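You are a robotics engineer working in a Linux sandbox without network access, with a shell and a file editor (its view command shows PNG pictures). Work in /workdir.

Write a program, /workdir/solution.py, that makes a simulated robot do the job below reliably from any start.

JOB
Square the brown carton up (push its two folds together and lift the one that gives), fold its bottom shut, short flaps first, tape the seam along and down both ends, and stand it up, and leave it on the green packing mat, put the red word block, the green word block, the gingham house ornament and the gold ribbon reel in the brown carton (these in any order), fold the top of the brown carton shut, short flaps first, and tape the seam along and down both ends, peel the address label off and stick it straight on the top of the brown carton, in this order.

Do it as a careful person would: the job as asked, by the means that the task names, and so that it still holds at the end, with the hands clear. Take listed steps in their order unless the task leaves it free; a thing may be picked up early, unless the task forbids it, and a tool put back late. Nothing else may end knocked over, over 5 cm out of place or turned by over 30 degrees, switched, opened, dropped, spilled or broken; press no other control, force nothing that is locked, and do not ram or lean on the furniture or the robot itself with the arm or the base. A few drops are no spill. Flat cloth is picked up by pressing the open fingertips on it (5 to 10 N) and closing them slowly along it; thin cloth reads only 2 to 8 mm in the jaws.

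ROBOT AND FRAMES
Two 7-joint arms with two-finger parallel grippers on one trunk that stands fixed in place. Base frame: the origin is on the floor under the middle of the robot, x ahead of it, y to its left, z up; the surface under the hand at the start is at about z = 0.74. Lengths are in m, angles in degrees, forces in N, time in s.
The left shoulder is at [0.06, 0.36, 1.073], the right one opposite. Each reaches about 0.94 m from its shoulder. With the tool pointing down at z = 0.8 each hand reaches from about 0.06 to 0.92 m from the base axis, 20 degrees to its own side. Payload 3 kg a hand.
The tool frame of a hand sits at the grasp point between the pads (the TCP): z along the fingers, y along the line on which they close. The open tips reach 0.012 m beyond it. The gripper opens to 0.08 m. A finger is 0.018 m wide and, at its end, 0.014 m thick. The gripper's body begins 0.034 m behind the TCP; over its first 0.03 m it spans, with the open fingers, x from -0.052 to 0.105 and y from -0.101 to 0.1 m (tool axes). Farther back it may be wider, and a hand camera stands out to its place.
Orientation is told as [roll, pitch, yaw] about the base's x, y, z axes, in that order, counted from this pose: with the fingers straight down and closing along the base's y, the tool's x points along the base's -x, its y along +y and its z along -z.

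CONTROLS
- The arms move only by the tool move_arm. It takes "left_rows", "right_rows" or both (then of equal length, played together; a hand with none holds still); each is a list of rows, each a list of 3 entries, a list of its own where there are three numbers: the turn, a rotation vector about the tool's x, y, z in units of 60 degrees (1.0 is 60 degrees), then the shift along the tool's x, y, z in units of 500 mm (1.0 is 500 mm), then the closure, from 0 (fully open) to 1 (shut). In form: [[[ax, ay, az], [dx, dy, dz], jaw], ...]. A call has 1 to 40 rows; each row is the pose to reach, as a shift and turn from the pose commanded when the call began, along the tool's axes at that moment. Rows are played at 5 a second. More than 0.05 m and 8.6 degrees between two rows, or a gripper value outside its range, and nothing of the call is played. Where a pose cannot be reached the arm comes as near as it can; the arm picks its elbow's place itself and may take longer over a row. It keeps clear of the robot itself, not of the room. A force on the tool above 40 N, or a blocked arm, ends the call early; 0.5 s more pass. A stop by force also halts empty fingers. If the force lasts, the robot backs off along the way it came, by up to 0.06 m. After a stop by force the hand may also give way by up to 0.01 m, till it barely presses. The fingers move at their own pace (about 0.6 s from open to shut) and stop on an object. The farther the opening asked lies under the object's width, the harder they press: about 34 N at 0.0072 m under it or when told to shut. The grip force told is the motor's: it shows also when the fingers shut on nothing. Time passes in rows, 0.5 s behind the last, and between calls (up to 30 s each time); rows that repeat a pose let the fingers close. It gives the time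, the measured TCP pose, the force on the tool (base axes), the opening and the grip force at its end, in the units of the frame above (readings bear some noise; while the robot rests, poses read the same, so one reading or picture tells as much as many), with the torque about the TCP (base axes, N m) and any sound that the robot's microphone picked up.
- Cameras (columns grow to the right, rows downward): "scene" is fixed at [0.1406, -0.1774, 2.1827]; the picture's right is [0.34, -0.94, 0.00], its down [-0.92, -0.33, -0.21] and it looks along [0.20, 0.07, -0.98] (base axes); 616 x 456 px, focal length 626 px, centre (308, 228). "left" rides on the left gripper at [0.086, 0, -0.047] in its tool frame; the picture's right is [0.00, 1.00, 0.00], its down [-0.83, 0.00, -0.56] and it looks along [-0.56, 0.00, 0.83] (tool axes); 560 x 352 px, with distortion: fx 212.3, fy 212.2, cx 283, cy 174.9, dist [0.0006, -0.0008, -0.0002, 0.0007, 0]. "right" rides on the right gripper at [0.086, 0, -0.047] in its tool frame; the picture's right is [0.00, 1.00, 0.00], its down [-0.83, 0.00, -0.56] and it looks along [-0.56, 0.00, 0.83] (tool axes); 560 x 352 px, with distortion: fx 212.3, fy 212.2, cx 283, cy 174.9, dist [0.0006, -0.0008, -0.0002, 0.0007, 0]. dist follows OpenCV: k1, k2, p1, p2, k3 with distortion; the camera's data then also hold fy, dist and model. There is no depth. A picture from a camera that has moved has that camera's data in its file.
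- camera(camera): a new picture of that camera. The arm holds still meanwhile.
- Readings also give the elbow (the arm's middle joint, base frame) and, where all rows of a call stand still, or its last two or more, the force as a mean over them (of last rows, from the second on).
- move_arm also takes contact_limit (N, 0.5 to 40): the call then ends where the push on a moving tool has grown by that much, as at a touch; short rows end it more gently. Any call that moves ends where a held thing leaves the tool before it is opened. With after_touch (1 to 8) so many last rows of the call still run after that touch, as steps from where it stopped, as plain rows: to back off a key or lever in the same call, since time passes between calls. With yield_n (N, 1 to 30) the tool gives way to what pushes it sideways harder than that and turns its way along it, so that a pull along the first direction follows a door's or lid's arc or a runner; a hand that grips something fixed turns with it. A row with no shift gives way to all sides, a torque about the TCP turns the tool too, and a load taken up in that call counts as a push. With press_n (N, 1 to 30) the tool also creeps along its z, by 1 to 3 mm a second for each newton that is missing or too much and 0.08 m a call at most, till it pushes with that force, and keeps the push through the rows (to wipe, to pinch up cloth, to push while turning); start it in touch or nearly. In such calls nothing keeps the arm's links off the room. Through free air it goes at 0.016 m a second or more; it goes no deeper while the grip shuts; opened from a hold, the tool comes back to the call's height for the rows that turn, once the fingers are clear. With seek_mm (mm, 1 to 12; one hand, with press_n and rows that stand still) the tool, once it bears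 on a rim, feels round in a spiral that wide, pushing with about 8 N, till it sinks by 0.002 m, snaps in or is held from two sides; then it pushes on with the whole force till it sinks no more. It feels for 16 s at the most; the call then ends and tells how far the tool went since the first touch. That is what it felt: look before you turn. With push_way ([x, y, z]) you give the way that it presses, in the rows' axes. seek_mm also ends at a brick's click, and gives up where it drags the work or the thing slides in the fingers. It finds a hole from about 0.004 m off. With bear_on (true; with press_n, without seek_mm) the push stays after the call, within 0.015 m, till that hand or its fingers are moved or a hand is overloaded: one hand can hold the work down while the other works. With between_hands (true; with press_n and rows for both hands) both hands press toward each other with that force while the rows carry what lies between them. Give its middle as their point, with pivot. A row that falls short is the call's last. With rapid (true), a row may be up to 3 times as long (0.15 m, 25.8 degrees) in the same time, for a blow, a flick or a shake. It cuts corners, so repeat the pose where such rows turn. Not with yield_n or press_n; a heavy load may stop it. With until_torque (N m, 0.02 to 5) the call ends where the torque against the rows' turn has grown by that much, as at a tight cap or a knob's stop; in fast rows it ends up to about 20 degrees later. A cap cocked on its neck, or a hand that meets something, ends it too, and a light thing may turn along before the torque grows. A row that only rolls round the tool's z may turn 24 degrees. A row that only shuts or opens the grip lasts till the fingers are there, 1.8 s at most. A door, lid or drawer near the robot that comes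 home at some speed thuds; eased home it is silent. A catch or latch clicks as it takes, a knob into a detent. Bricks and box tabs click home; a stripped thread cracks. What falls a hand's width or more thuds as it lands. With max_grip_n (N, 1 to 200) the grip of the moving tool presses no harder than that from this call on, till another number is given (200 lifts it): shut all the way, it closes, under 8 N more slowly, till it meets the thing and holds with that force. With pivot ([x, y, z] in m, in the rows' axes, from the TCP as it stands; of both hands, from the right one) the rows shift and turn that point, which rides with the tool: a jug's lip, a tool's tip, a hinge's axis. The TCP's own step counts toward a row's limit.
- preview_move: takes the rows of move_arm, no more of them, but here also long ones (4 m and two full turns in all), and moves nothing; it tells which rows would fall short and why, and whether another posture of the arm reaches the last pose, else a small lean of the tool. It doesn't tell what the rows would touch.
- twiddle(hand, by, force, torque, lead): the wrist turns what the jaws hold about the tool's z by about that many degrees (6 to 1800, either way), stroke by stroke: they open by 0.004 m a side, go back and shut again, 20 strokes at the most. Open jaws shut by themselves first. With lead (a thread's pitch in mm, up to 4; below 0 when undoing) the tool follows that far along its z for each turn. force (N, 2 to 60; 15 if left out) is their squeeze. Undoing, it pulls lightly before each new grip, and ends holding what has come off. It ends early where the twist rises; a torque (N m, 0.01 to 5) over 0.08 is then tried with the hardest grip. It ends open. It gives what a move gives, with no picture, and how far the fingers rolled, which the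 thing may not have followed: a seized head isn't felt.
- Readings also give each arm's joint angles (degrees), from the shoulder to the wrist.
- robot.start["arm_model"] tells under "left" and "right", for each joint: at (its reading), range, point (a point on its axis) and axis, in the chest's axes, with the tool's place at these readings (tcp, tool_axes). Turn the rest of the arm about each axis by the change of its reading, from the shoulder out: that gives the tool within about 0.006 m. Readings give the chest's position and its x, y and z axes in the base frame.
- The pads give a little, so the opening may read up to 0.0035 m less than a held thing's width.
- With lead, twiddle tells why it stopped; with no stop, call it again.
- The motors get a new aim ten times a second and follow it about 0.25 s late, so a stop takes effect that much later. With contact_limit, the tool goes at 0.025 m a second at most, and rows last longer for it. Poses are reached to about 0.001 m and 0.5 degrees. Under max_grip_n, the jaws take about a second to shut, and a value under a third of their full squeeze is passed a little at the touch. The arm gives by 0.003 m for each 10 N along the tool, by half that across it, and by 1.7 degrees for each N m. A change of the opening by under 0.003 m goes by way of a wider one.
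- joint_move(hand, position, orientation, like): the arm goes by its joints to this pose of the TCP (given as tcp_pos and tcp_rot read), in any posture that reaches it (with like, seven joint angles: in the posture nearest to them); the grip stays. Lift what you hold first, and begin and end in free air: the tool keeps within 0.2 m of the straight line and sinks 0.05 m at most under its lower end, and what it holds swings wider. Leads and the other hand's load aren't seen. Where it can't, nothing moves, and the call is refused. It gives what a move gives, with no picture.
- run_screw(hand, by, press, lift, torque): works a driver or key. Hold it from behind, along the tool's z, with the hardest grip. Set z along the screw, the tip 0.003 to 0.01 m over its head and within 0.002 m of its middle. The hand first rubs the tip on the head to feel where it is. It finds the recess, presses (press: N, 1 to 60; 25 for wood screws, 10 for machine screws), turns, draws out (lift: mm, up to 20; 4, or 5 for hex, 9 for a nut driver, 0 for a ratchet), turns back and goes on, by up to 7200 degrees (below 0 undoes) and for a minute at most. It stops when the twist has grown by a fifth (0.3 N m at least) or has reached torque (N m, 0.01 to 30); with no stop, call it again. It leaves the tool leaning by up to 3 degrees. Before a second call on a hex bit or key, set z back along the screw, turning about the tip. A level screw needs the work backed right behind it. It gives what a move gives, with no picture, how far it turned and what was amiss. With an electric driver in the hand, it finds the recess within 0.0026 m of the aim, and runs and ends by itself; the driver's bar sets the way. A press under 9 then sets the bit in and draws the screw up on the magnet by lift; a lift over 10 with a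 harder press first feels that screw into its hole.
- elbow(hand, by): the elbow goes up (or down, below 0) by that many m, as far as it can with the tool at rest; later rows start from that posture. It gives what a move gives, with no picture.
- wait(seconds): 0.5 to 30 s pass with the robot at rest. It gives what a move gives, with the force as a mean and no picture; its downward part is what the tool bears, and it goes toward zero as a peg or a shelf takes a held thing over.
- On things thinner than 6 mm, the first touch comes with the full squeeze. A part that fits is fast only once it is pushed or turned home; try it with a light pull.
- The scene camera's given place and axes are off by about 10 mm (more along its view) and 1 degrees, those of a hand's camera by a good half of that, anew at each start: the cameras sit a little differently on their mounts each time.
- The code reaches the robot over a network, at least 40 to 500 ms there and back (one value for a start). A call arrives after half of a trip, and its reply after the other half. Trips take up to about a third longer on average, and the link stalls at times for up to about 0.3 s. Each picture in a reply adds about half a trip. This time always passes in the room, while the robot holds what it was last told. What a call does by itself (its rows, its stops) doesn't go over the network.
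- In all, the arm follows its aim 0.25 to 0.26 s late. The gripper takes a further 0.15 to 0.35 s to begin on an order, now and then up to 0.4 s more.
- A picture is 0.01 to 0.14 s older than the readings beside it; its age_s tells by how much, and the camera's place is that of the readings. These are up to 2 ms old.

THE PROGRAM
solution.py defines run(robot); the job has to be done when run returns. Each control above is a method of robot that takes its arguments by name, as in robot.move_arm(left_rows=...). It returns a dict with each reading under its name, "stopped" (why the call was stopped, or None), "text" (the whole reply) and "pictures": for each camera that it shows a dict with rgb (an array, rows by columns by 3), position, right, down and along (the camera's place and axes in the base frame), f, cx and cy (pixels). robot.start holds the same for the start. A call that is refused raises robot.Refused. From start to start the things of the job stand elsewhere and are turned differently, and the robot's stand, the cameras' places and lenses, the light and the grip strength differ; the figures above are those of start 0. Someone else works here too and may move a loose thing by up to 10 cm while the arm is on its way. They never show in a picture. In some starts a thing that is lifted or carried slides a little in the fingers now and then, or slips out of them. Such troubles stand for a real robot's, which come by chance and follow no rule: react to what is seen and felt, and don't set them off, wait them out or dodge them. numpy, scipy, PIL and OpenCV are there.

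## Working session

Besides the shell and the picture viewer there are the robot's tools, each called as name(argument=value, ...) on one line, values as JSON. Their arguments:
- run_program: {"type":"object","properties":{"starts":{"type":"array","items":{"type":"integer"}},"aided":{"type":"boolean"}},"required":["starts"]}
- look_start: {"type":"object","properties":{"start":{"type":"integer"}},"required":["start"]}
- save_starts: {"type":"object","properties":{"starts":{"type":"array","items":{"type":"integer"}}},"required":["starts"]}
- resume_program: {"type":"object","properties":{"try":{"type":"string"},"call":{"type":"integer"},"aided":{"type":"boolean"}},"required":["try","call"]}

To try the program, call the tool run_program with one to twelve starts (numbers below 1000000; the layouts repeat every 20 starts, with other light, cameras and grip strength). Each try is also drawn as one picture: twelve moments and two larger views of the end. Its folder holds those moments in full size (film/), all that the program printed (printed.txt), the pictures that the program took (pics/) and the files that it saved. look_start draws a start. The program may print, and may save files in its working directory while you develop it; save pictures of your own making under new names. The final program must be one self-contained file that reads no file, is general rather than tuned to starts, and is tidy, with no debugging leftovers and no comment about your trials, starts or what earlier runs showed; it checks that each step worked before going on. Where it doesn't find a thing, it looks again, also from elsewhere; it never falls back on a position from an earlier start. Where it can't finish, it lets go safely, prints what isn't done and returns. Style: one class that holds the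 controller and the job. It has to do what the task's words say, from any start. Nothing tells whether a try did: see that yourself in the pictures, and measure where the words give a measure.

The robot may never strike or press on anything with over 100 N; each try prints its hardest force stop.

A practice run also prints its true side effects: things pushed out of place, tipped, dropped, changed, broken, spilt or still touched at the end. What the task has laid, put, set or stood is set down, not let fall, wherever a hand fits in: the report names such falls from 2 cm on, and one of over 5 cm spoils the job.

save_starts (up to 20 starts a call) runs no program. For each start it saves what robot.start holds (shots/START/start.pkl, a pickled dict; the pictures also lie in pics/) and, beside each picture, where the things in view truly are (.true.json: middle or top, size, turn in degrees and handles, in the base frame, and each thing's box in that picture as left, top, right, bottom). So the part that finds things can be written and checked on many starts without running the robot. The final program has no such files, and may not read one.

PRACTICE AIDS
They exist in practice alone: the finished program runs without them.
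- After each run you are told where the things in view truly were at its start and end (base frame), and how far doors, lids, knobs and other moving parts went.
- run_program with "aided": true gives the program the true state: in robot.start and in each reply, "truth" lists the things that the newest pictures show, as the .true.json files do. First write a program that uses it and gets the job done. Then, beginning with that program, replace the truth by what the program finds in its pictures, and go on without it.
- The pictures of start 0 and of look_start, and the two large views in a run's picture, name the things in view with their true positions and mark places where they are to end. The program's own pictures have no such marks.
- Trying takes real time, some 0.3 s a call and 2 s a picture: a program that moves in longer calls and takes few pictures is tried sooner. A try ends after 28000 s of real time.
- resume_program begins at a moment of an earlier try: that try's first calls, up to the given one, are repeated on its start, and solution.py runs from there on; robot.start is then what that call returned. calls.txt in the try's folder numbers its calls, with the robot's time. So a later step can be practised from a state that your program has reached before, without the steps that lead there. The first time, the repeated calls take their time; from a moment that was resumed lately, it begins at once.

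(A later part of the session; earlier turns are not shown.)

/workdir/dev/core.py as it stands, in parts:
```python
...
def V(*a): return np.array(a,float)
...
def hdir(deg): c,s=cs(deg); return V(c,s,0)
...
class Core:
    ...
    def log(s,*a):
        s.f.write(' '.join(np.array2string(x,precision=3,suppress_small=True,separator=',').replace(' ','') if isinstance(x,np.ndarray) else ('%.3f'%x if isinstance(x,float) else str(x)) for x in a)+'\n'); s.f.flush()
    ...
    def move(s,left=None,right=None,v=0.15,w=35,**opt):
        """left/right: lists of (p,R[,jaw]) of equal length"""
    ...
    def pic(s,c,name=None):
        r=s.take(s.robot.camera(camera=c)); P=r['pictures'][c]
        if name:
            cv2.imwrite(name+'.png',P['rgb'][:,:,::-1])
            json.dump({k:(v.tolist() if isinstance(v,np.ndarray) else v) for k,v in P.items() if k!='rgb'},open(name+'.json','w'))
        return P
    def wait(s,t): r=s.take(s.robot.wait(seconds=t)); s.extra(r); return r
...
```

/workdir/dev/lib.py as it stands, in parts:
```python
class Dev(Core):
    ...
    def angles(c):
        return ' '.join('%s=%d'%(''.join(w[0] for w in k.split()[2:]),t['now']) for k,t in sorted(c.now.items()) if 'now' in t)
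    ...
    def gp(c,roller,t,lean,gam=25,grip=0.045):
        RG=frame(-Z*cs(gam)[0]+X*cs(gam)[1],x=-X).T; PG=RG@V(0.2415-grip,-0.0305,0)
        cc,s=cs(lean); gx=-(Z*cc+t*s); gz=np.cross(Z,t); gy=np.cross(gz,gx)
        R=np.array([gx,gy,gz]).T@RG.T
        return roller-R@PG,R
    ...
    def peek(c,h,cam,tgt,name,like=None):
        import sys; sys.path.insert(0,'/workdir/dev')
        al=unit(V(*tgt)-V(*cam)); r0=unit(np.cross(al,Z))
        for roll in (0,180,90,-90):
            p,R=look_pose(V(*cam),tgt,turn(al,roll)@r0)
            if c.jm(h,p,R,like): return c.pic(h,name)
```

```bash
cd /workdir; cat dev/lib.py; cat dev/e9.py; cat dev/mk.sh dev/last.sh dev/m
```

```text
class Dev(Core):
    def st(c,tag='',t=0.5,show=True):
        r=c.wait(t)
        c.fm={h:V(*r[h+'_mean force']) for h in HANDS}
        if show: c.log('#%d'%c.n,tag,'L',c.fm['left'],'R',c.fm['right'],c.angles())
    def angles(c):
        return ' '.join('%s=%d'%(''.join(w[0] for w in k.split()[2:]),t['now']) for k,t in sorted(c.now.items()) if 'now' in t)
    def dump(c,key='carton'):
        for k,t in sorted(c.now.items()):
            if key in k and 'leaflet' not in k: c.log('  ',k.replace('brown carton ',''),*[V(*t[q]) if isinstance(t[q],list) else t[q] for q in ('pivot','top','axis','now','yaw') if q in t])
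    def roll(c,C,u,a,b,phi0,phi1,C1,tau=38,sq=0.003):
        """C: centre of the walls; contact at offset a (along v) and b (up); turn about -u"""
        v=np.cross(Z,u); off=v*a+Z*b
        def hand(h,C,rot,out):
            inw=u if h=='left' else -u
            cc,sn=cs(tau); T=turn(-u,rot); R=T@turn(-u,phi0)@frame(inw*sn-Z*cc,x=-inw)
            return C+T@off-inw*(0.1125+out)-R@V(-0.009,0,0.012),R,0.5
        def both(*st,**opt): return c.move(left=[hand('left',*s) for s in st],right=[hand('right',*s) for s in st],**opt)
        pre={h:hand(h,C+Z*0.17,-phi0,0.05) for h in HANDS}
        for h,q in (('left',[8,15,27,137,79,26,-129]),('right',[4,7,-6,146,60,48,-140])): c.jm(h,*pre[h][:2],like=q)
        both((C+Z*0.03,0,0.04),(C,0,0.015),v=0.15); c.log(c.r['left_joint angles'],c.r['right_joint angles'])
        both((C,0,-sq),v=0.03); c.st('squeezed')
        d=phi1-phi0; zt=0.74+0.16
        Cm=lambda k: V(*(C+(C1-C)*k)[:2],zt)
        both((Cm(0),0,-sq),v=0.1); c.st('lifted')
        both(*[(Cm(k),d*k,-sq) for k in np.linspace(0,1,19)[1:]],w=25); c.st('turned'); c.log(c.r['left_joint angles'],c.r['right_joint angles'])
        both((C1+Z*0.008,d,-sq),v=0.08); both((C1,d,-sq),v=0.02); c.st('down'); z=0
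        both((C1+Z*z,d,0.02),v=0.04); both((C1+Z*(z+0.05),d,0.06),(C1+Z*0.2,-phi0,0.1))

    def side(c,h,u,tau):
        inw=u if h=='left' else -u
        cc,sn=cs(tau); return frame(inw*sn-Z*cc,x=-inw)
    def nearest(c,R,n,half=0.014):
        """the point of the shut fingertips that lies farthest along n"""
        m=R.T@n; return R@V(0.009*np.clip(m[0]*8,-1,1),half*np.clip(m[1]*8,-1,1),0.012)
    def on_flap(c,hinge,inw,th,r,R,face=1,gap=0):
        cc,sn=cs(th); d=Z*cc+inw*sn; n=(inw*cc-Z*sn)*face
        o=c.nearest(R,n); ax=np.cross(Z,inw); o=o-ax*(o@ax)
        return hinge+d*r-n*(0.0015+gap)-o,R,1.0
    def spread(c,C,u,zl,ang=-85):
        w=np.cross(Z,u); C=V(*C[:2],zl)
        def hand(h,th,gap=0,up=0):
            k=-1 if h=='left' else 1; R=c.side(h,u,8)
            p,R,j=c.on_flap(C-k*w*0.0765,k*w,th,0.055,R,-1,gap); return p+Z*up-k*w*0.054,R,0.0
        def both(*st,**opt): return c.move(left=[hand('left',*s) for s in st],right=[hand('right',*s) for s in st],**opt)
        both((0,0.009,0.07),v=0.2); both((0,0.009),v=0.1); c.st('in')
        for a in (-5,-10,-20,-40,-60,-75,ang): both((a+min(7,-a/2),),(a,),v=0.06); c.st(a)
        both((-60,),(-40,),(-20,0,0.01),(-20,0,0.07),v=0.1); c.st('spread')
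    def shorts(c,C,u,zs,ang=132):
        C=V(*C[:2],zs)
        def hand(h,th,gap=0,up=0):
            k=-1 if h=='left' else 1; R=c.side(h,u,12)
            p,R,j=c.on_flap(C+k*u*0.1125,-k*u,th,np.interp(th,[0,70,110],[0.055,0.052,0.036]),R,1,gap); return p+Z*up,R,0.0
        def both(*st,**opt): return c.move(left=[hand('left',*s) for s in st],right=[hand('right',*s) for s in st],**opt)
        both((0,0.015,0.07),v=0.2); both((0,0.015),v=0.1); c.st('out')
        for a in (20,40,60,80,100,120,ang): both((a-10,),(a,),v=0.06); c.st(a)
        both((110,),(90,),(90,0,0.11),v=0.1); c.st('shorts')
    def preview(c,left=None,right=None):
        args={}
        for h,ps in (('left',left),('right',right)):
            if ps is None: continue
            p0,Rr=c.cmd[h]
            args[h+'_rows']=[[list(np.degrees(Rot.from_matrix(Rr.T@q[1]).as_rotvec())/60),list(Rr.T@(q[0]-p0)/0.5),c.jaw[h]] for q in ps]
        c.n+=1
        return c.robot.preview_move(**args)

    def longs(c,C,u,zl,th0=-44,stag=0.015,tau=25,r=0.042):
        w=np.cross(Z,u); C=V(*C[:2],zl)
        def hand(h,th,gap=0,up=0,out=0):
            k=-1 if h=='left' else 1; R=c.side(h,u,tau)
            rr=np.interp(th,[-10,10,60,85],[0.074,0.058,0.052,r])
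            p,R,j=c.on_flap(C+k*(-w*0.0765+u*stag),k*w,th,rr,R,1,gap)
            if th<0:
                p=C+k*(-w*(0.0765+0.074*cs(-th)[1]+0.0155+gap)+u*stag)+Z*(0.074*cs(th)[0]-0.004)
            return p+Z*up,R,j
        def both(*st,**opt): return c.move(left=[hand('left',*s) for s in st],right=[hand('right',*s) for s in st],**opt)
        both((th0,0.015,0.09),v=0.2); both((th0,0.015),v=0.1); c.st('out')
        both((th0,),(-30,),(-15,),(-1,),v=0.06); c.st(0)
        for a in (15,35,50,65,80,88):
            if both((a-7,),(a,),v=0.05)['stopped']: raise RuntimeError
            c.st(a)
    def longs(c,C,u,zl,th0=-44,stag=0.017,tau=28):
        w=np.cross(Z,u); C=V(*C[:2],zl); J=1-0.033/0.08
        def hand(h,th,gap=0,up=0):
            k=-1 if h=='left' else 1; R=c.side(h,u,tau)
            if h=='right': th=np.interp(th,[-90,0,35,72,90],[-90,0,53,90,90])
            p,R,j=c.on_flap(C+k*(-w*0.0765+u*stag),k*w,th,0.06,R,1,gap)
            if th<0: p=C+k*(-w*(0.0765+0.074*cs(-th)[1]+0.0155+gap)+u*stag)+Z*(0.074*cs(th)[0]-0.002)
            if h=='left': p=p-w*0.0305; j=J
            return p+Z*up,R,j
        def both(*st,**opt):
            if c.move(left=[hand('left',*s) for s in st],right=[hand('right',*s) for s in st],**opt)['stopped']: raise RuntimeError
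        both((th0,0.012,0.09),v=0.2); both((th0,0.012),v=0.1)
        both((th0,),(-30,),(-15,),(-1,),v=0.06); c.st(0)
        for a in (20,40,60,80): both((a-10,),(a,),v=0.05); c.st(a)
        both((90,0,-0.003),v=0.04); c.st(90)
        def hold(h,s,t,up):
            R=c.side(h,u,t); return C+u*s+Z*(0.0015+up)-c.nearest(R,-Z),R,J
        p,R=c.cmd['right']
        c.move(right=[(p+Z*0.012,R),hold('right',0.05,tau,0.012),hold('right',0.05,tau,-0.004)],v=0.06); c.st('right holds')
        p,R=c.cmd['left']
        c.move(left=[(p+Z*0.012,R),hold('left',-0.09,35,0.012),hold('left',-0.09,35,-0.005)],v=0.08); c.st('left holds')
        p,R=c.cmd['right']
        c.move(right=[(p+Z*0.03,R),(p+Z*0.12+u*0.15,R)],v=0.15); c.st('right off')
    def take_gun(c,h,yaw,gam=25,grip=0.045):
        gx=hdir(yaw); gy=np.cross(Z,gx)
        R=frame(-Z*cs(gam)[0]+gx*cs(gam)[1],x=-gx); p=h+gx*grip
        c.jm('right',p+Z*0.22,R,like=[-20,0,0,135,0,30,0])
        c.move(right=[(p+Z*0.06,R,0.3),(p,R)],v=0.15)
        c.log('w',c.grip('right',1.0),c.r['right_grip_force'],c.r['right_joint angles'])
        c.move(right=[(p+Z*0.03,R)],v=0.05); c.move(right=[(p+Z*0.3,R)],v=0.15)
        c.st('gun'); c.log(c.r['right_ft_torque'])
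    def gp(c,roller,t,lean,gam=25,grip=0.045):
        RG=frame(-Z*cs(gam)[0]+X*cs(gam)[1],x=-X).T; PG=RG@V(0.2415-grip,-0.0305,0)
        cc,s=cs(lean); gx=-(Z*cc+t*s); gz=np.cross(Z,t); gy=np.cross(gz,gx)
        R=np.array([gx,gy,gz]).T@RG.T
        return roller-R@PG,R
    def longs(c,C,u,zl,th0=-44):
        w=np.cross(Z,u); C=V(*C[:2],zl); J=1-0.033/0.08
        def hand(h,th,gap=0,up=0):
            k=-1 if h=='left' else 1; R=c.side(h,u,48 if k<0 else 14); s=-0.074 if k<0 else -0.024
            if h=='right': th=np.interp(th,[-90,0,35,72,90],[-90,0,53,90,90])
            p,R,j=c.on_flap(C-k*w*0.0765+u*s,k*w,th,0.06,R,1,gap)
            if th<0: p=C-k*w*(0.0765+0.074*cs(-th)[1]+0.0155+gap)+u*s+Z*(0.074*cs(th)[0]-0.014-c.nearest(R,-Z)[2])
            elif th<20: p=p+Z*(0.06*cs(th)[0]+0.0015*cs(th)[1]-c.nearest(R,-Z)[2]+zl-p[2])
            if h=='left': p=p-w*0.0305; j=J
            return p+Z*up,R,j
        def both(*st,**opt):
            if c.move(left=[hand('left',*s) for s in st],right=[hand('right',*s) for s in st],**opt)['stopped']: raise RuntimeError
        both((th0,0.012,0.11),v=0.2); both((th0,0.012),v=0.1)
        both((th0,),(-30,),(-15,),(-1,),v=0.1); c.st(0)
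        for a in (20,40,60,80): both((a-10,),(a,),v=0.08); c.st(a)
        both((90,0,-0.005),v=0.04); c.st(90)
        p,R=c.cmd['right']
        c.move(right=[(p+Z*0.03+u*0.01,R),(p+Z*0.12+u*0.2,R)],v=0.15); c.st('right off')
    def peek(c,h,cam,tgt,name,like=None):
        import sys; sys.path.insert(0,'/workdir/dev')
        al=unit(V(*tgt)-V(*cam)); r0=unit(np.cross(al,Z))
        for roll in (0,180,90,-90):
            p,R=look_pose(V(*cam),tgt,turn(al,roll)@r0)
            if c.jm(h,p,R,like): return c.pic(h,name)
def run(robot):
    c=Dev(robot); c.wait(0.5)
    u=hdir(-84); C=V(0.491,-0.159,0.9185); t=-u
    def go(*st,**opt): return c.move(right=[c.gp(C+t*s+Z*z,t,lean) for s,z,lean in st],**opt)
    def st(tag):
        r=c.wait(0.5); c.log('#%d'%c.n,tag,V(*r['right_mean force']),r['right_ft_torque'][0],c.angles()[:22],c.T['brown carton left bottom flap']['pivot'],[k for k in c.now if 'tape' in k and 'gun' not in k])
    p,R=c.cmd['left']
    c.move(left=[(p,R)]*8,press_n=14,push_way=list(R.T@-Z),bear_on=True)
    go((-0.16,0.02,3),(-0.14,-0.06,3))
    s=-0.122
    go((s,-0.06,3),v=0.03); st('on')
    go((s,-0.005,3),v=0.04); st('up')
    go((s+0.002,0.002,3),(s+0.006,0.006,3),(s+0.012,0.007,3),v=0.03); st('edge')
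    for ss in (-0.09,-0.06,-0.03): go((ss,0.005,8),v=0.04); st(ss)
    p,R=c.cmd['left']
    c.move(left=[(p+Z*0.02+t*0.005,R),(p+Z*0.08+t*0.1,R),(V(0.6,0.35,1.1),R)],v=0.15); st('left off')
    for ss,l in ((0,20),(0.04,35),(0.08,48),(0.105,55)): go((ss,0.004,l),v=0.05,w=20); st(ss)
    go((0.116,0.002,55),(0.122,-0.005,57),(0.122,-0.02,60),v=0.03); st('edge')
    go((0.122,-0.06,60),v=0.04); st('down')
    for l in (50,42,35,28,20): go((0.122,-0.06,l),w=15); st(l)
    go((0.16,-0.06,20),v=0.04); st('away')
    go((0.16,0.1,20),(-0.25,0.1,10),v=0.15); st('away')
    c.pic('scene','s0')
#!/bin/bash
# mk.sh file... : core + files -> solution.py
cd /workdir; cat dev/core.py "$@" > solution.py; python3 -m py_compile solution.py
#!/bin/bash
d=$(ls -d /workdir/runs/* | sort | tail -1); rm -f /workdir/last; ln -s $d /workdir/last; echo $d; cut -c1-${1:-220} $d/log.txt
#!/bin/bash
# m cols scale files(relative to last run) -> view/a.png
cd /workdir/last; rm -f /workdir/view/a.png; python3 /workdir/dev/mont.py /workdir/view/a.png $@
```

```bash
cd /workdir; cat dev/e2.py; echo ------; cat dev/e3.py; echo -----; ls runs; ls runs/* | head -80; cat dev/vt.py; cat dev/kin.py
```

```text
def run(robot):
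    c=Core(robot)
    c.move(left=(V(0.45,0.40,1.05),R0),right=(V(0.45,-0.55,1.05),R0),v=0.24)
    c.pic('scene'); c.state()
    a,b,u=c.cartonT()
    mid=b+u*0.038; mid[2]=0.74
    R=frame(-Z,y=-u)
    c.move(right=[(mid+Z*0.2,R),(mid+Z*0.035,R)],v=0.24)
    c.move(right=(mid+Z*0.01,R),contact_limit=5); c.state('touch')
    z=c.pose('right')[0][2]
    c.move(right=(V(0.46,-0.195,z),turn(Z,-3)@R0),v=0.05,w=10,press_n=5); c.state('dragged')
    c.move(right=[(V(0.46,-0.195,0.9),R0),(V(0.5,-0.45,0.93),R0)],v=0.24); c.state()
    a,b,u=c.cartonT(); c.log(a,b,u)
    u[2]=0; v=np.cross(Z,u); o=b-0.04*u; o[2]=0.74
    def P(a,b,z): return o+a*u+b*v+z*Z
    def tool(inward,t,s): # tilted outward by t, camera outward (s=-1) or inward
        cc,ss=cs(t); return frame(inward*ss-Z*cc,x=s*inward)
    def tcp(tip,R,s): return tip-R@V(s*0.009,0,0.012)
    RL=tool(u,10,-1); RR=tool(-u,10,1)
    c.move(left=(tcp(P(-0.125,0,0.15),RL,-1),RL,0.8),right=(tcp(P(0.27,0,0.15),RR,1),RR,0.8),v=0.24,w=40)
    c.log(c.r['left_joint angles'],c.r['right_joint angles'])
    c.move(left=(tcp(P(-0.125,0,0.006),RL,-1),RL),right=(tcp(P(0.27,0,0.006),RR,1),RR)); c.state('down')
    c.move(left=(tcp(P(-0.104,0,0.006),RL,-1),RL),v=0.05); c.state('left in')
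    c.move(right=(tcp(P(0.24,0,0.006),RR,1),RR),contact_limit=3); c.state('right in')
    c.pic('scene','s0')
    a,b,_=c.cartonT(); c.log(a,b)
    L,W=0.218,0.147
    tip0=c.pose('right')[0]+RR@V(0.009,0,0.012)
    def tip(th):
        cc,ss=cs(th); return tip0+u*W*(cc-1)+Z*W*ss
    for th0,th1 in ((0,10),(10,20),(20,30)):
        d=c.pose('right')[0]-tcp(tip(th0),RR,1)
        c.move(right=[(tcp(tip(t),RR,1)+d,RR) for t in np.linspace(th0,th1,6)[1:]],v=0.03,press_n=3,push_way=list(RR.T@-u)); c.state('lift %d'%th1)
    c.pic('scene','s1')
------
def run(robot):
    c=Core(robot); c.wait(0.5)
    a,b,u=c.cartonT(); u[2]=0; u=unit(u); v=np.cross(Z,u)
    def TH(): return c.T['brown carton left wall']['now']
    def st(tag='',t=0.5):
        r=c.wait(t)
        c.log('#%d'%c.n,tag,c.pose('right')[0],V(*r['left_mean force']),V(*r['right_mean force']),c.T['brown carton left wall']['pivot'],TH())
    p,R=c.cmd['right']; d=u*0.5+Z*0.86
    c.move(right=(p+d*0.005,R)); st()
    pl,Rl=c.cmd['left']; tip=pl+Rl@V(-0.009,0,0.012)
    R2=turn(v,-17)@Rl
    c.log(Rl[:,2],R2[:,2])
    c.move(left=(tip+Z*0.002-R2@V(-0.009,0,0.012),R2),w=10); st()
    def step(dth,tilt=0):
        th=TH(); p,R=c.cmd['right']; tip=p+R@V(0.009,0,0.012)
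        r0=u*cs(th)[0]+Z*cs(th)[1]; r1=u*cs(th+dth)[0]+Z*cs(th+dth)[1]
        f=V(*c.r['right_mean force'])@r0
        tip=tip+0.153*(r1-r0)+r1*(f-12)*0.0003
        R=turn(v,tilt)@R
        c.move(right=(tip-R@V(0.009,0,0.012),R),v=0.04); st()
    for i in range(3): step(5)
    pl,Rl=c.cmd['left']
    c.move(left=[(pl-u*0.01+Z*0.003,Rl),(pl-u*0.12+Z*0.1,Rl),(pl-u*0.3+Z*0.2,Rl)],v=0.1); st('left off')
    for i in range(11): step(5)
    p,R=c.cmd['right']
    c.move(right=(p+Z*0.1,R),v=0.05); st('',2)
    c.pic('scene','s0')
-----
002_start0
003_start0
004_start0
005_start0
006_start0
007_start0
008_start0
009_start0
010_start0
011_start0
012_start0
013_start0
014_start0
015_start0
016_start0
017_start0
018_start0
019_start0
020_start0
021_start0
022_start0
023_start0
024_start0
025_start0
026_start0
027_start0
028_start0
029_start0
030_start0
runs/002_start0:
calls.txt
film
film.png
pics
printed.txt
solution.py

runs/003_start0:
calls.txt
film
film.png
g0.json
g0.png
g1.json
g1.png
g2.json
g2.png
g3.json
g3.png
g4.json
g4.png
g5.json
g5.png
g6.json
g6.png
g7.json
g7.png
log.txt
pics
printed.txt
solution.py
truth.jsonl

runs/004_start0:
calls.txt
film
film.png
log.txt
pics
printed.txt
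s0.json
s0.png
s1.json
s1.png
solution.py
truth.jsonl

runs/005_start0:
calls.txt
film
film.png
log.txt
pics
printed.txt
s0.json
s0.png
s1.json
s1.png
solution.py
truth.jsonl

runs/006_start0:
calls.txt
film
film.png
log.txt
printed.txt
solution.py
truth.jsonl

runs/007_start0:
calls.txt
film
film.png
log.txt
printed.txt
solution.py
truth.jsonl

import numpy as np, cv2, json, sys
sys.path.insert(0,'/workdir/dev')
from core import *
def load(f):
    f=f[:-4] if f.endswith('.png') else f
    P=json.load(open(f+'.json'))
    for k in ('position','right','down','along'): P[k]=np.array(P[k])
    P['rgb']=cv2.imread(f+'.png')[:,:,::-1].copy()
    return P
def proj(P,pts):
    d=np.asarray(pts,float)-P['position']
    z=d@P['along']; z=np.where(z>1e-3,z,1e-3)
    return np.stack([P['cx']+P['f']*(d@P['right'])/z,P['cy']+P.get('fy',P['f'])*(d@P['down'])/z],-1)
def ray(P,u,v):
    return unit(P['along']+P['right']*(u-P['cx'])/P['f']+P['down']*(v-P['cy'])/P.get('fy',P['f']))
def hit(P,u,v,o,n):
    d=ray(P,u,v); return P['position']+d*((np.array(o)-P['position'])@n)/(d@n)
def ortho(P,o,ex,ey,xr,yr,sc=3000,grid=0.02):
    xs=np.arange(xr[0],xr[1],1/sc); ys=np.arange(yr[1],yr[0],-1/sc)
    G=np.array(o)+xs[None,:,None]*np.array(ex)+ys[:,None,None]*np.array(ey)
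    uv=proj(P,G).astype(np.float32)
    im=cv2.remap(P['rgb'][:,:,::-1],uv[...,0],uv[...,1],cv2.INTER_CUBIC)
    if grid:
        ov=im.copy()
        for x in np.arange(np.ceil(xr[0]/grid),xr[1]/grid)*grid:
            c=int(round((x-xr[0])*sc)); cv2.line(ov,(c,0),(c,len(ys)),(255,255,0),1); cv2.putText(im,'%d'%round(x*1000),(c+1,10),0,0.35,(0,255,255),1);cv2.putText(ov,'%d'%round(x*1000),(c+1,10),0,0.35,(0,255,255),1)
        for y in np.arange(np.ceil(yr[0]/grid),yr[1]/grid)*grid:
            r=int(round((yr[1]-y)*sc)); cv2.line(ov,(0,r),(len(xs),r),(255,255,0),1); cv2.putText(im,'%d'%round(y*1000),(0,r-1),0,0.35,(0,255,255),1);cv2.putText(ov,'%d'%round(y*1000),(0,r-1),0,0.35,(0,255,255),1)
        im=cv2.addWeighted(im,0.7,ov,0.3,0)
    return im
def tile(ims,cols,out):
    H=max(i.shape[0] for i in ims); W=max(i.shape[1] for i in ims)
    rows=(len(ims)+cols-1)//cols
    M=np.zeros((rows*H,cols*W,3),np.uint8)
    for k,im in enumerate(ims): M[k//cols*H:k//cols*H+im.shape[0],k%cols*W:k%cols*W+im.shape[1]]=im
    cv2.imwrite(out,M)
import numpy as np, pickle, sys
sys.path.insert(0,'/workdir/dev')
from core import *
AM=pickle.load(open('/workdir/shots/0/start.pkl','rb'))['arm_model']
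CH=V(0,0,1.0729)
def rod(a,t):
    K=np.array([[0,-a[2],a[1]],[a[2],0,-a[0]],[-a[1],a[0],0]]); return np.eye(3)+np.sin(t)*K+(1-np.cos(t))*K@K
class Arm:
    def __init__(s,h):
        m=AM[h]; s.q0=np.array(m['at']); s.lo,s.hi=np.array(m['range']).T
        s.P=np.array(m['point'])+CH; s.A=np.array([unit(a) for a in m['axis']]); s.t=np.array(m['tcp'])+CH; s.R=Rot.from_matrix(np.array(m['tool_axes']).T).as_matrix()
    def fk(s,q):
        R=np.eye(3); t=np.zeros(3); P=[];A=[]
        for i in range(7):
            P.append(R@s.P[i]+t); A.append(R@s.A[i])
            Ri=rod(s.A[i],np.radians(q[i]-s.q0[i])); t=t+R@(s.P[i]-Ri@s.P[i]); R=R@Ri
        return R@s.t+t,R@s.R,np.array(P),np.array(A)
    def ik(s,p,R,q,it=60,null=0.3):
        q=np.array(q,float); mid=(s.lo+s.hi)/2; half=(s.hi-s.lo)/2
        for k in range(it):
            t,Rr,P,A=s.fk(q)
            e=np.r_[p-t,0.3*Rot.from_matrix(R@Rr.T).as_rotvec()]
            J=np.vstack([np.cross(A,t-P).T,0.3*A.T])
            Ji=J.T@np.linalg.inv(J@J.T+1e-4*np.eye(6))
            g=-((q-mid)/half)**5*(null if k<it-8 else 0)
            dq=Ji@e+(np.eye(7)-Ji@J)@g
            dq*=min(1,0.3/(np.abs(dq).max()+1e-9))
            q=np.clip(q+np.degrees(dq),s.lo,s.hi)
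        t,Rr,P,A=s.fk(q)
        err=np.linalg.norm(p-t)+0.3*np.linalg.norm(Rot.from_matrix(R@Rr.T).as_rotvec())
        return q,err,np.minimum(q-s.lo,s.hi-q).min(),P
    def sols(s,p,R,n=12,seed=0):
        rng=np.random.default_rng(seed); out=[]
        for k in range(n):
            q=s.q0+(rng.normal(size=7)*V(50,30,50,20,70,40,80) if k else 0)
            q,err,m,P=s.ik(p,R,np.clip(q,s.lo,s.hi))
            if err<0.002 and P[3][2]>0.95 and all(np.abs(q-o[0]).max()>40 for o in out): out.append((q,m,P))
        return sorted(out,key=lambda o:-o[1])
    def path(s,poses,q):
        ms=[];qs=[]
        for p,R in poses:
            q,err,m,P=s.ik(p,R,q,it=25)
            ms.append(m if err<0.002 else -err*1000); qs.append(q)
        return np.array(ms),np.array(qs)
ARM={h:Arm(h) for h in HANDS}
```

View /workdir/start0/pics/000_scene.png

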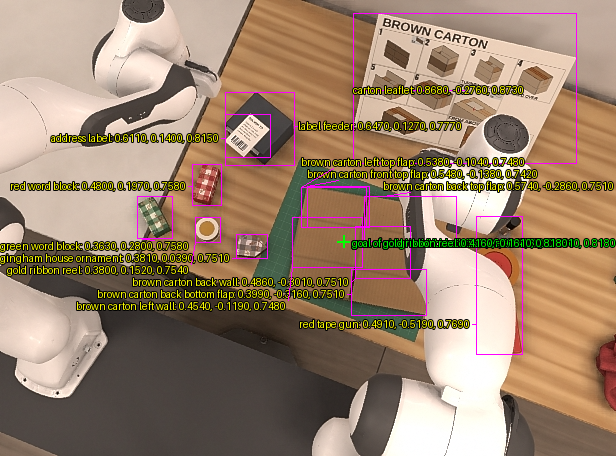

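```bash
cd /workdir; cat runs/030_start0/log.txt | cut -c1-200; cat runs/030_start0/printed.txt | tail -30; cd runs/003_start0; python3 /workdir/dev/mont.py /workdir/view/a.png 3 1 g0.png g1.png g2.png g3.png g4.png g5.png g6.png g7.png; cat /workdir/dev/mont.py
```

```text
#5 on [-0.07,-2.28,-4.19] -0.370 bbf=90 bw=92 fbf=90 ft [0.478, -0.048, 0.913] []
#7 up [-0.03,-2.98,-3.44] -0.440 bbf=90 bw=92 fbf=90 ft [0.478, -0.048, 0.913] []
  #8  heard: rip
#9 edge [-0.29,-4.,3.41] -0.600 bbf=90 bw=92 fbf=90 ft [0.478, -0.048, 0.913] []
#11 -0.090 [0.32,-1.65,11.23] -0.170 bbf=90 bw=92 fbf=90 ft [0.478, -0.048, 0.913] []
  #12  heard: rip
#13 -0.060 [0.18,-1.23,7.43] -0.050 bbf=90 bw=92 fbf=90 ft [0.478, -0.048, 0.913] []
  #14  heard: rip
#15 -0.030 [0.31,-1.66,10.58] -0.150 bbf=90 bw=92 fbf=90 ft [0.478, -0.048, 0.913] []
#17 left off [-0.24,-1.46,11.5] -0.140 bbf=90 bw=92 fbf=90 ft [0.477, -0.048, 0.913] []
  #18  heard: rip
#19 0 [0.17,-1.33,12.13] -0.780 bbf=90 bw=92 fbf=90 ft [0.476, -0.048, 0.913] []
  #20  heard: rip
#21 0.040 [-0.23,-0.94,5.16] -0.780 bbf=90 bw=92 fbf=90 ft [0.476, -0.048, 0.913] []
  #22  heard: rip
#23 0.080 [-0.28,-1.07,5.45] -1.060 bbf=90 bw=92 fbf=90 ft [0.476, -0.048, 0.913] []
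  #24  heard: rip
#25 0.105 [0.28,-0.42,2.58] -0.710 bbf=90 bw=92 fbf=90 ft [0.475, -0.048, 0.913] []
#27 edge [0.3,1.7,6.74] -1.380 bbf=90 bw=92 fbf=90 ft [0.473, -0.048, 0.913] []
  #28  heard: rip
#29 down [0.63,1.41,7.24] -1.780 bbf=90 bw=92 fbf=90 ft [0.473, -0.048, 0.913] []
#31 50 [0.49,1.32,8.22] -1.820 bbf=90 bw=92 fbf=90 ft [0.473, -0.048, 0.913] []
#33 42 [0.39,1.2,10.68] -2.130 bbf=90 bw=92 fbf=90 ft [0.473, -0.048, 0.913] []
#35 35 [0.35,1.69,12.31] -2.150 bbf=90 bw=92 fbf=90 ft [0.473, -0.048, 0.913] []
#37 28 [0.4,1.23,14.68] -2.440 bbf=90 bw=92 fbf=90 ft [0.472, -0.048, 0.913] []
#39 20 [1.5,1.57,17.39] -2.620 bbf=90 bw=92 fbf=90 ft [0.468, -0.049, 0.913] []
#41 away [0.11,-1.69,15.17] -2.760 bbf=90 bw=92 fbf=90 ft [0.468, -0.049, 0.913] []
  #42  heard: snap
#43 away [-0.05,0.1,-3.97] 0.140 bbf=90 bw=92 fbf=90 lb [0.475, -0.048, 0.913] []
import sys, cv2, numpy as np, os
# usage: mont.py out cols scale [r180] files...
out=sys.argv[1]; cols=int(sys.argv[2]); sc=float(sys.argv[3]); fs=sys.argv[4:]
rot=False
if fs[0]=='r180': rot=True; fs=fs[1:]
ims=[]
for f in fs:
    im=cv2.imread(f)
    if rot: im=im[::-1,::-1].copy()
    im=cv2.resize(im,None,fx=sc,fy=sc,interpolation=cv2.INTER_CUBIC if sc>1 else cv2.INTER_AREA)
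    cv2.putText(im,os.path.basename(f)[:-4],(3,14),0,0.5,(0,255,255),1)
    ims.append(im)
H=max(i.shape[0] for i in ims); W=max(i.shape[1] for i in ims)
rows=(len(ims)+cols-1)//cols
M=np.zeros((rows*H,cols*W,3),np.uint8)
for k,im in enumerate(ims): M[k//cols*H:k//cols*H+im.shape[0],k%cols*W:k%cols*W+im.shape[1]]=im
cv2.imwrite(out,M)
```

View /workdir/view/a.png

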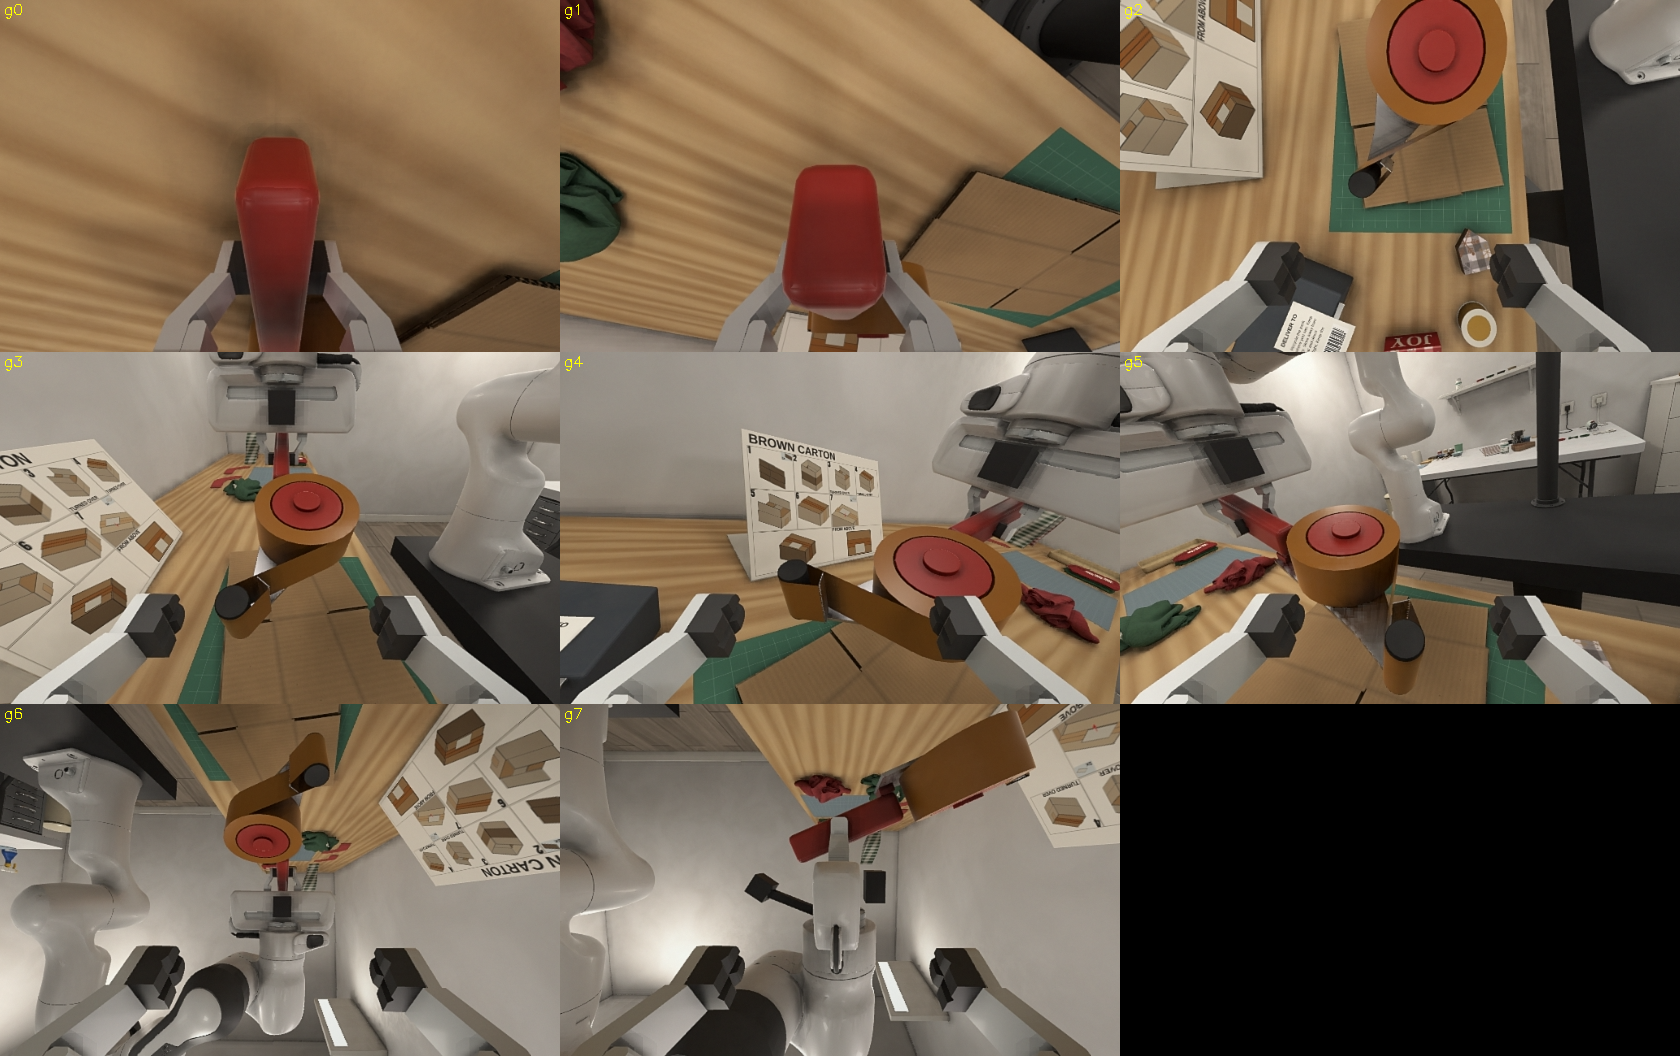

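View /workdir/runs/030_start0/film.png

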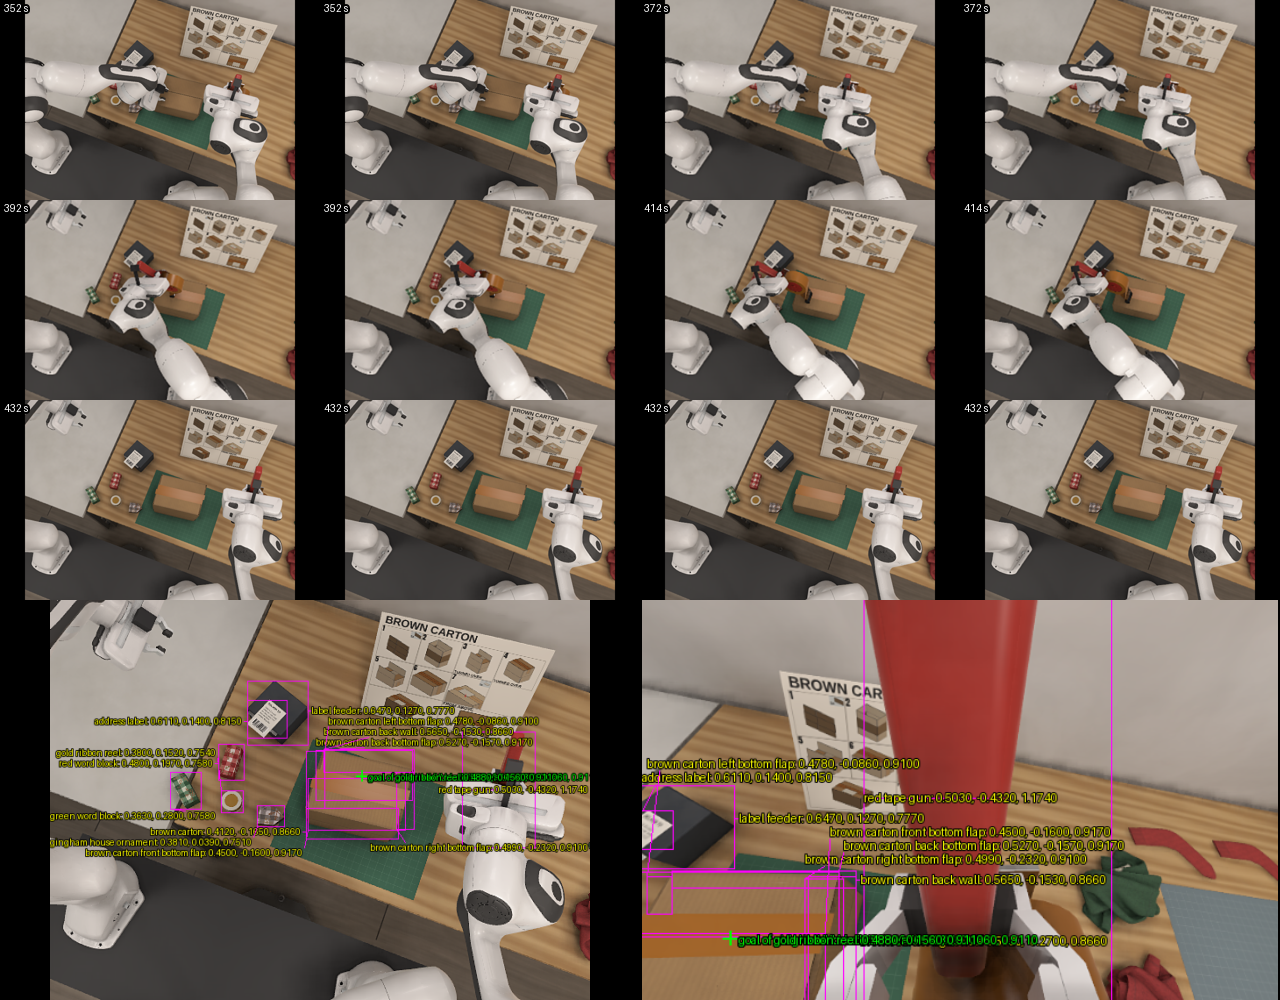

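```bash
cd /workdir; sed -n '236,242p' runs/030_start0/calls.txt | cut -c1-150; cat > dev/e10.py <<'EOF'
def run(robot):
    c=Dev(robot); c.wait(0.5)
    u=hdir(-84); C=V(0.491,-0.159,0.9185); t=-u
    def go(*st,**opt): return c.move(right=[c.gp(C+t*s+Z*z,t,lean) for s,z,lean in st],**opt)
    def st(tag):
        r=c.wait(0.5); f=V(*r['right_mean force']); c.log('#%d'%c.n,tag,f,r['right_ft_torque'][0],r['right_grip_width'],c.angles()[:22],c.T['brown carton left bottom flap']['pivot']); return f
    st('start')
    for s,z in ((0.115,0.004),(0.122,0.003),(0.128,0.001),(0.134,-0.003),(0.138,-0.01),(0.138,-0.02)):
        go((s,z,55),v=0.03); st((s,z))
    s=0.138
    for i in range(8):
        s-=0.002; go((s,-0.02,55),v=0.02); f=st(s)
        if f@t>1.5: break
    for z in (-0.03,-0.04,-0.05,-0.06): s-=0.001; go((s,z,55),v=0.03); st(z)
    c.pic('scene','s0')
    for l in (48,42,36,30,24): go((s,-0.06,l),w=15); st(l)
    go((s+0.03,-0.06,24),v=0.04); st('away')
    go((s+0.03,0.1,24),v=0.1); st('away')
    go((-0.25,0.12,10),v=0.15); st('away')
    c.pic('scene','s1')
    c.peek('left',(0.47,0.12,0.97),C+t*0.1125-Z*0.03,'l0')
EOF
dev/mk.sh dev/lib.py dev/e10.py
```

```text
236 395.2 s move_arm
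237 396.5 s wait
238 398.4 s move_arm
239 399.8 s wait
240 402.4 s move_arm
241 403.8 s wait
242 405.7 s move_arm
```

resume_program(try="030_start0", call=239, aided=true)

```text
start 0: the program ran to its end; ended at 480 s after 58 calls; force stops 0; side effects: order gun is still touched; picture: runs/031_start0/film.png
truly, at the start (base frame, m): green packing mat top [0.466, -0.185, 0.74], turned -90.0 degrees; red word block middle [0.48, 0.197, 0.758], turned 6.0 degrees; brown carton inside top [0.416, -0.161, 0.818], turned -80.0 degrees; green word block middle [0.363, 0.28, 0.758], turned -130.0 degrees; gingham house ornament middle [0.381, 0.039, 0.751], turned -166.0 degrees; gold ribbon reel middle [0.38, 0.152, 0.754], turned 53.0 degrees; address label middle [0.611, 0.14, 0.815], turned -110.0 degrees; label feeder middle [0.647, 0.127, 0.777], turned -110.0 degrees; brown carton back top flap middle [0.574, -0.286, 0.751], turned to 0.0 degrees (shut 90.0, open 0.0); brown carton back wall middle [0.486, -0.301, 0.751], turned to 178.0 degrees (shut 90.0, open 0.0); red tape gun middle [0.491, -0.519, 0.769], turned 24.0 degrees; brown carton back bottom flap middle [0.399, -0.316, 0.751], turned to 0.0 degrees (shut 90.0, open 0.0); brown carton front top flap middle [0.548, -0.138, 0.742], turned to 0.0 degrees (shut 90.0, open 0.0); carton leaflet middle [0.868, -0.276, 0.873], turned -83.0 degrees; brown carton left top flap middle [0.538, -0.104, 0.748], turned to 0.0 degrees (shut 90.0, open 0.0); brown carton left wall middle [0.454, -0.119, 0.748], turned to 2.0 degrees (shut 90.0, open 0.0)
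truly, at the end (base frame, m): brown carton middle [0.411, -0.193, 0.866], turned -83.0 degrees; brown carton inside top [0.488, -0.183, 0.911], turned -83.0 degrees; green word block middle [0.363, 0.28, 0.758], turned -130.0 degrees; gingham house ornament middle [0.381, 0.039, 0.751], turned -166.0 degrees; gold ribbon reel middle [0.38, 0.152, 0.754], turned 53.0 degrees; address label middle [0.611, 0.14, 0.815], turned -110.0 degrees; red tape gun middle [0.518, -0.433, 1.169], turned -92.0 degrees; brown carton left wall middle [0.474, -0.076, 0.866], turned to 87.4 degrees (shut 90.0, open 0.0); brown carton left bottom flap middle [0.477, -0.114, 0.91], turned to 94.7 degrees (shut 90.0, open 0.0); brown carton left top flap middle [0.474, -0.076, 0.782], turned to 0.0 degrees (shut 90.0, open 0.0); label feeder middle [0.647, 0.127, 0.777], turned -110.0 degrees; brown carton front bottom flap middle [0.449, -0.188, 0.917], turned to 90.4 degrees (shut 90.0, open 0.0); brown carton back bottom flap middle [0.527, -0.185, 0.917], turned to 90.3 degrees (shut 90.0, open 0.0); brown carton back wall middle [0.565, -0.18, 0.866], turned to 92.6 degrees (shut 90.0, open 0.0); brown carton back top flap middle [0.564, -0.18, 0.778], turned to 0.7 degrees (shut 90.0, open 0.0); brown carton front top flap middle [0.412, -0.193, 0.778], turned to 0.9 degrees (shut 90.0, open 0.0)
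truly, parts that move: brown carton back top flap turns from 90 (shut) to 0 (open) degrees: 0 at the start, 0 to 0.7 on the way, 0.7 at the end; brown carton back wall turns from 90 (shut) to 0 (open) degrees: 178 at the start, 92.5 to 178 on the way, 92.6 at the end; brown carton back bottom flap turns from 90 (shut) to 0 (open) degrees: 0 at the start, 0 to 90.5 on the way, 90.3 at the end; brown carton front top flap turns from 90 (shut) to 0 (open) degrees: 0 at the start, 0 to 3.4 on the way, 0.9 at the end; brown carton left top flap turns from 90 (shut) to 0 (open) degrees: 0 at the start, 0 to 0 on the way, 0 at the end; brown carton left wall turns from 90 (shut) to 0 (open) degrees: 2 at the start, 2 to 87.5 on the way, 87.4 at the end; brown carton left bottom flap turns from 90 (shut) to 0 (open) degrees: 94.7 at the start, 94.7 to 94.7 on the way, 94.7 at the end; brown carton front bottom flap turns from 90 (shut) to 0 (open) degrees: 90.4 at the start, 90.4 to 90.5 on the way, 90.4 at the end
```

```bash
cd /workdir; dev/last.sh; dev/m 2 1.3 s0.png s1.png l0.png
```

```text
/workdir/runs/031_start0
#2 start [0.25,-0.52,2.63] -0.740 0.022 bbf=90 bw=92 fbf=90 ft [0.475, -0.048, 0.913]
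#4 (0.115, 0.004) [0.8,-0.35,5.11] -1.120 0.023 bbf=90 bw=92 fbf=90 ft [0.475, -0.046, 0.913]
#6 (0.122, 0.003) [0.51,-0.02,4.47] -1.050 0.023 bbf=90 bw=92 fbf=90 ft [0.474, -0.04, 0.913]
#8 (0.128, 0.001) [0.42,0.27,5.08] -1.060 0.023 bbf=90 bw=92 fbf=90 ft [0.473, -0.035, 0.912]
#10 (0.134, -0.003) [0.23,0.22,5.95] -1.160 0.023 bbf=90 bw=92 fbf=90 ft [0.473, -0.032, 0.912]
#12 (0.138, -0.01) [0.81,0.31,6.13] -1.210 0.024 bbf=90 bw=92 fbf=90 ft [0.473, -0.033, 0.912]
#14 (0.138, -0.02) [-0.16,-0.1,-4.15] 0.320 0.023 bbf=90 bw=92 fbf=90 ft [0.473, -0.051, 0.913]
#16 0.136 [0.04,-0.03,-4.] 0.290 0.023 bbf=90 bw=92 fbf=90 ft [0.473, -0.051, 0.913]
#18 0.134 [-0.25,0.04,-4.18] 0.310 0.023 bbf=90 bw=92 fbf=90 ft [0.473, -0.051, 0.913]
#20 0.132 [-0.18,-0.18,-3.96] 0.310 0.023 bbf=90 bw=92 fbf=90 ft [0.473, -0.051, 0.913]
#22 0.130 [-0.06,-0.35,-4.27] 0.290 0.023 bbf=90 bw=92 fbf=90 ft [0.473, -0.051, 0.913]
#24 0.128 [-0.03,-0.06,-3.99] 0.310 0.023 bbf=90 bw=92 fbf=90 ft [0.473, -0.051, 0.913]
#26 0.126 [0.37,0.15,-4.32] 0.330 0.023 bbf=90 bw=92 fbf=90 ft [0.473, -0.051, 0.913]
#28 0.124 [-0.15,0.03,-3.83] 0.310 0.023 bbf=90 bw=92 fbf=90 ft [0.473, -0.051, 0.913]
#30 0.122 [0.06,-0.02,-3.92] 0.330 0.023 bbf=90 bw=92 fbf=90 ft [0.473, -0.051, 0.913]
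#32 -0.030 [-0.17,-0.36,-4.47] 0.290 0.023 bbf=90 bw=92 fbf=90 ft [0.473, -0.051, 0.913]
#34 -0.040 [0.06,0.16,-3.67] 0.300 0.023 bbf=90 bw=92 fbf=90 ft [0.473, -0.051, 0.913]
#36 -0.050 [-0.21,-0.23,-4.16] 0.280 0.023 bbf=90 bw=92 fbf=90 ft [0.473, -0.051, 0.913]
#38 -0.060 [-0.1,-0.07,-4.19] 0.300 0.023 bbf=90 bw=92 fbf=90 ft [0.473, -0.051, 0.913]
#41 48 [0.06,-0.26,-4.07] 0.300 0.023 bbf=90 bw=92 fbf=90 ft [0.473, -0.051, 0.913]
#43 42 [0.13,0.06,-3.97] 0.250 0.023 bbf=90 bw=92 fbf=90 ft [0.473, -0.051, 0.913]
#45 36 [-0.14,0.02,-4.22] 0.210 0.023 bbf=90 bw=92 fbf=90 ft [0.473, -0.054, 0.913]
#47 30 [-0.05,0.1,-3.97] 0.220 0.023 bbf=90 bw=92 fbf=90 ft [0.474, -0.063, 0.913]
#49 24 [-0.17,-0.27,-3.68] 0.190 0.022 bbf=90 bw=92 fbf=90 ft [0.474, -0.076, 0.913]
  #50  heard: snap
#51 away [0.17,0.29,-4.31] 0.240 0.022 bbf=90 bw=92 fbf=90 ft [0.474, -0.076, 0.913]
#53 away [0.15,0.12,-4.27] 0.160 0.022 bbf=90 bw=92 fbf=90 lb [0.474, -0.076, 0.913]
  short right 0.016 [38.3, -53.4, -48.8, 151.0, -91.4, 16.4, -131.8]
#55 away [0.08,0.12,-3.95] 0.160 0.022 bbf=90 bw=92 fbf=90 lb [0.474, -0.076, 0.913]
```

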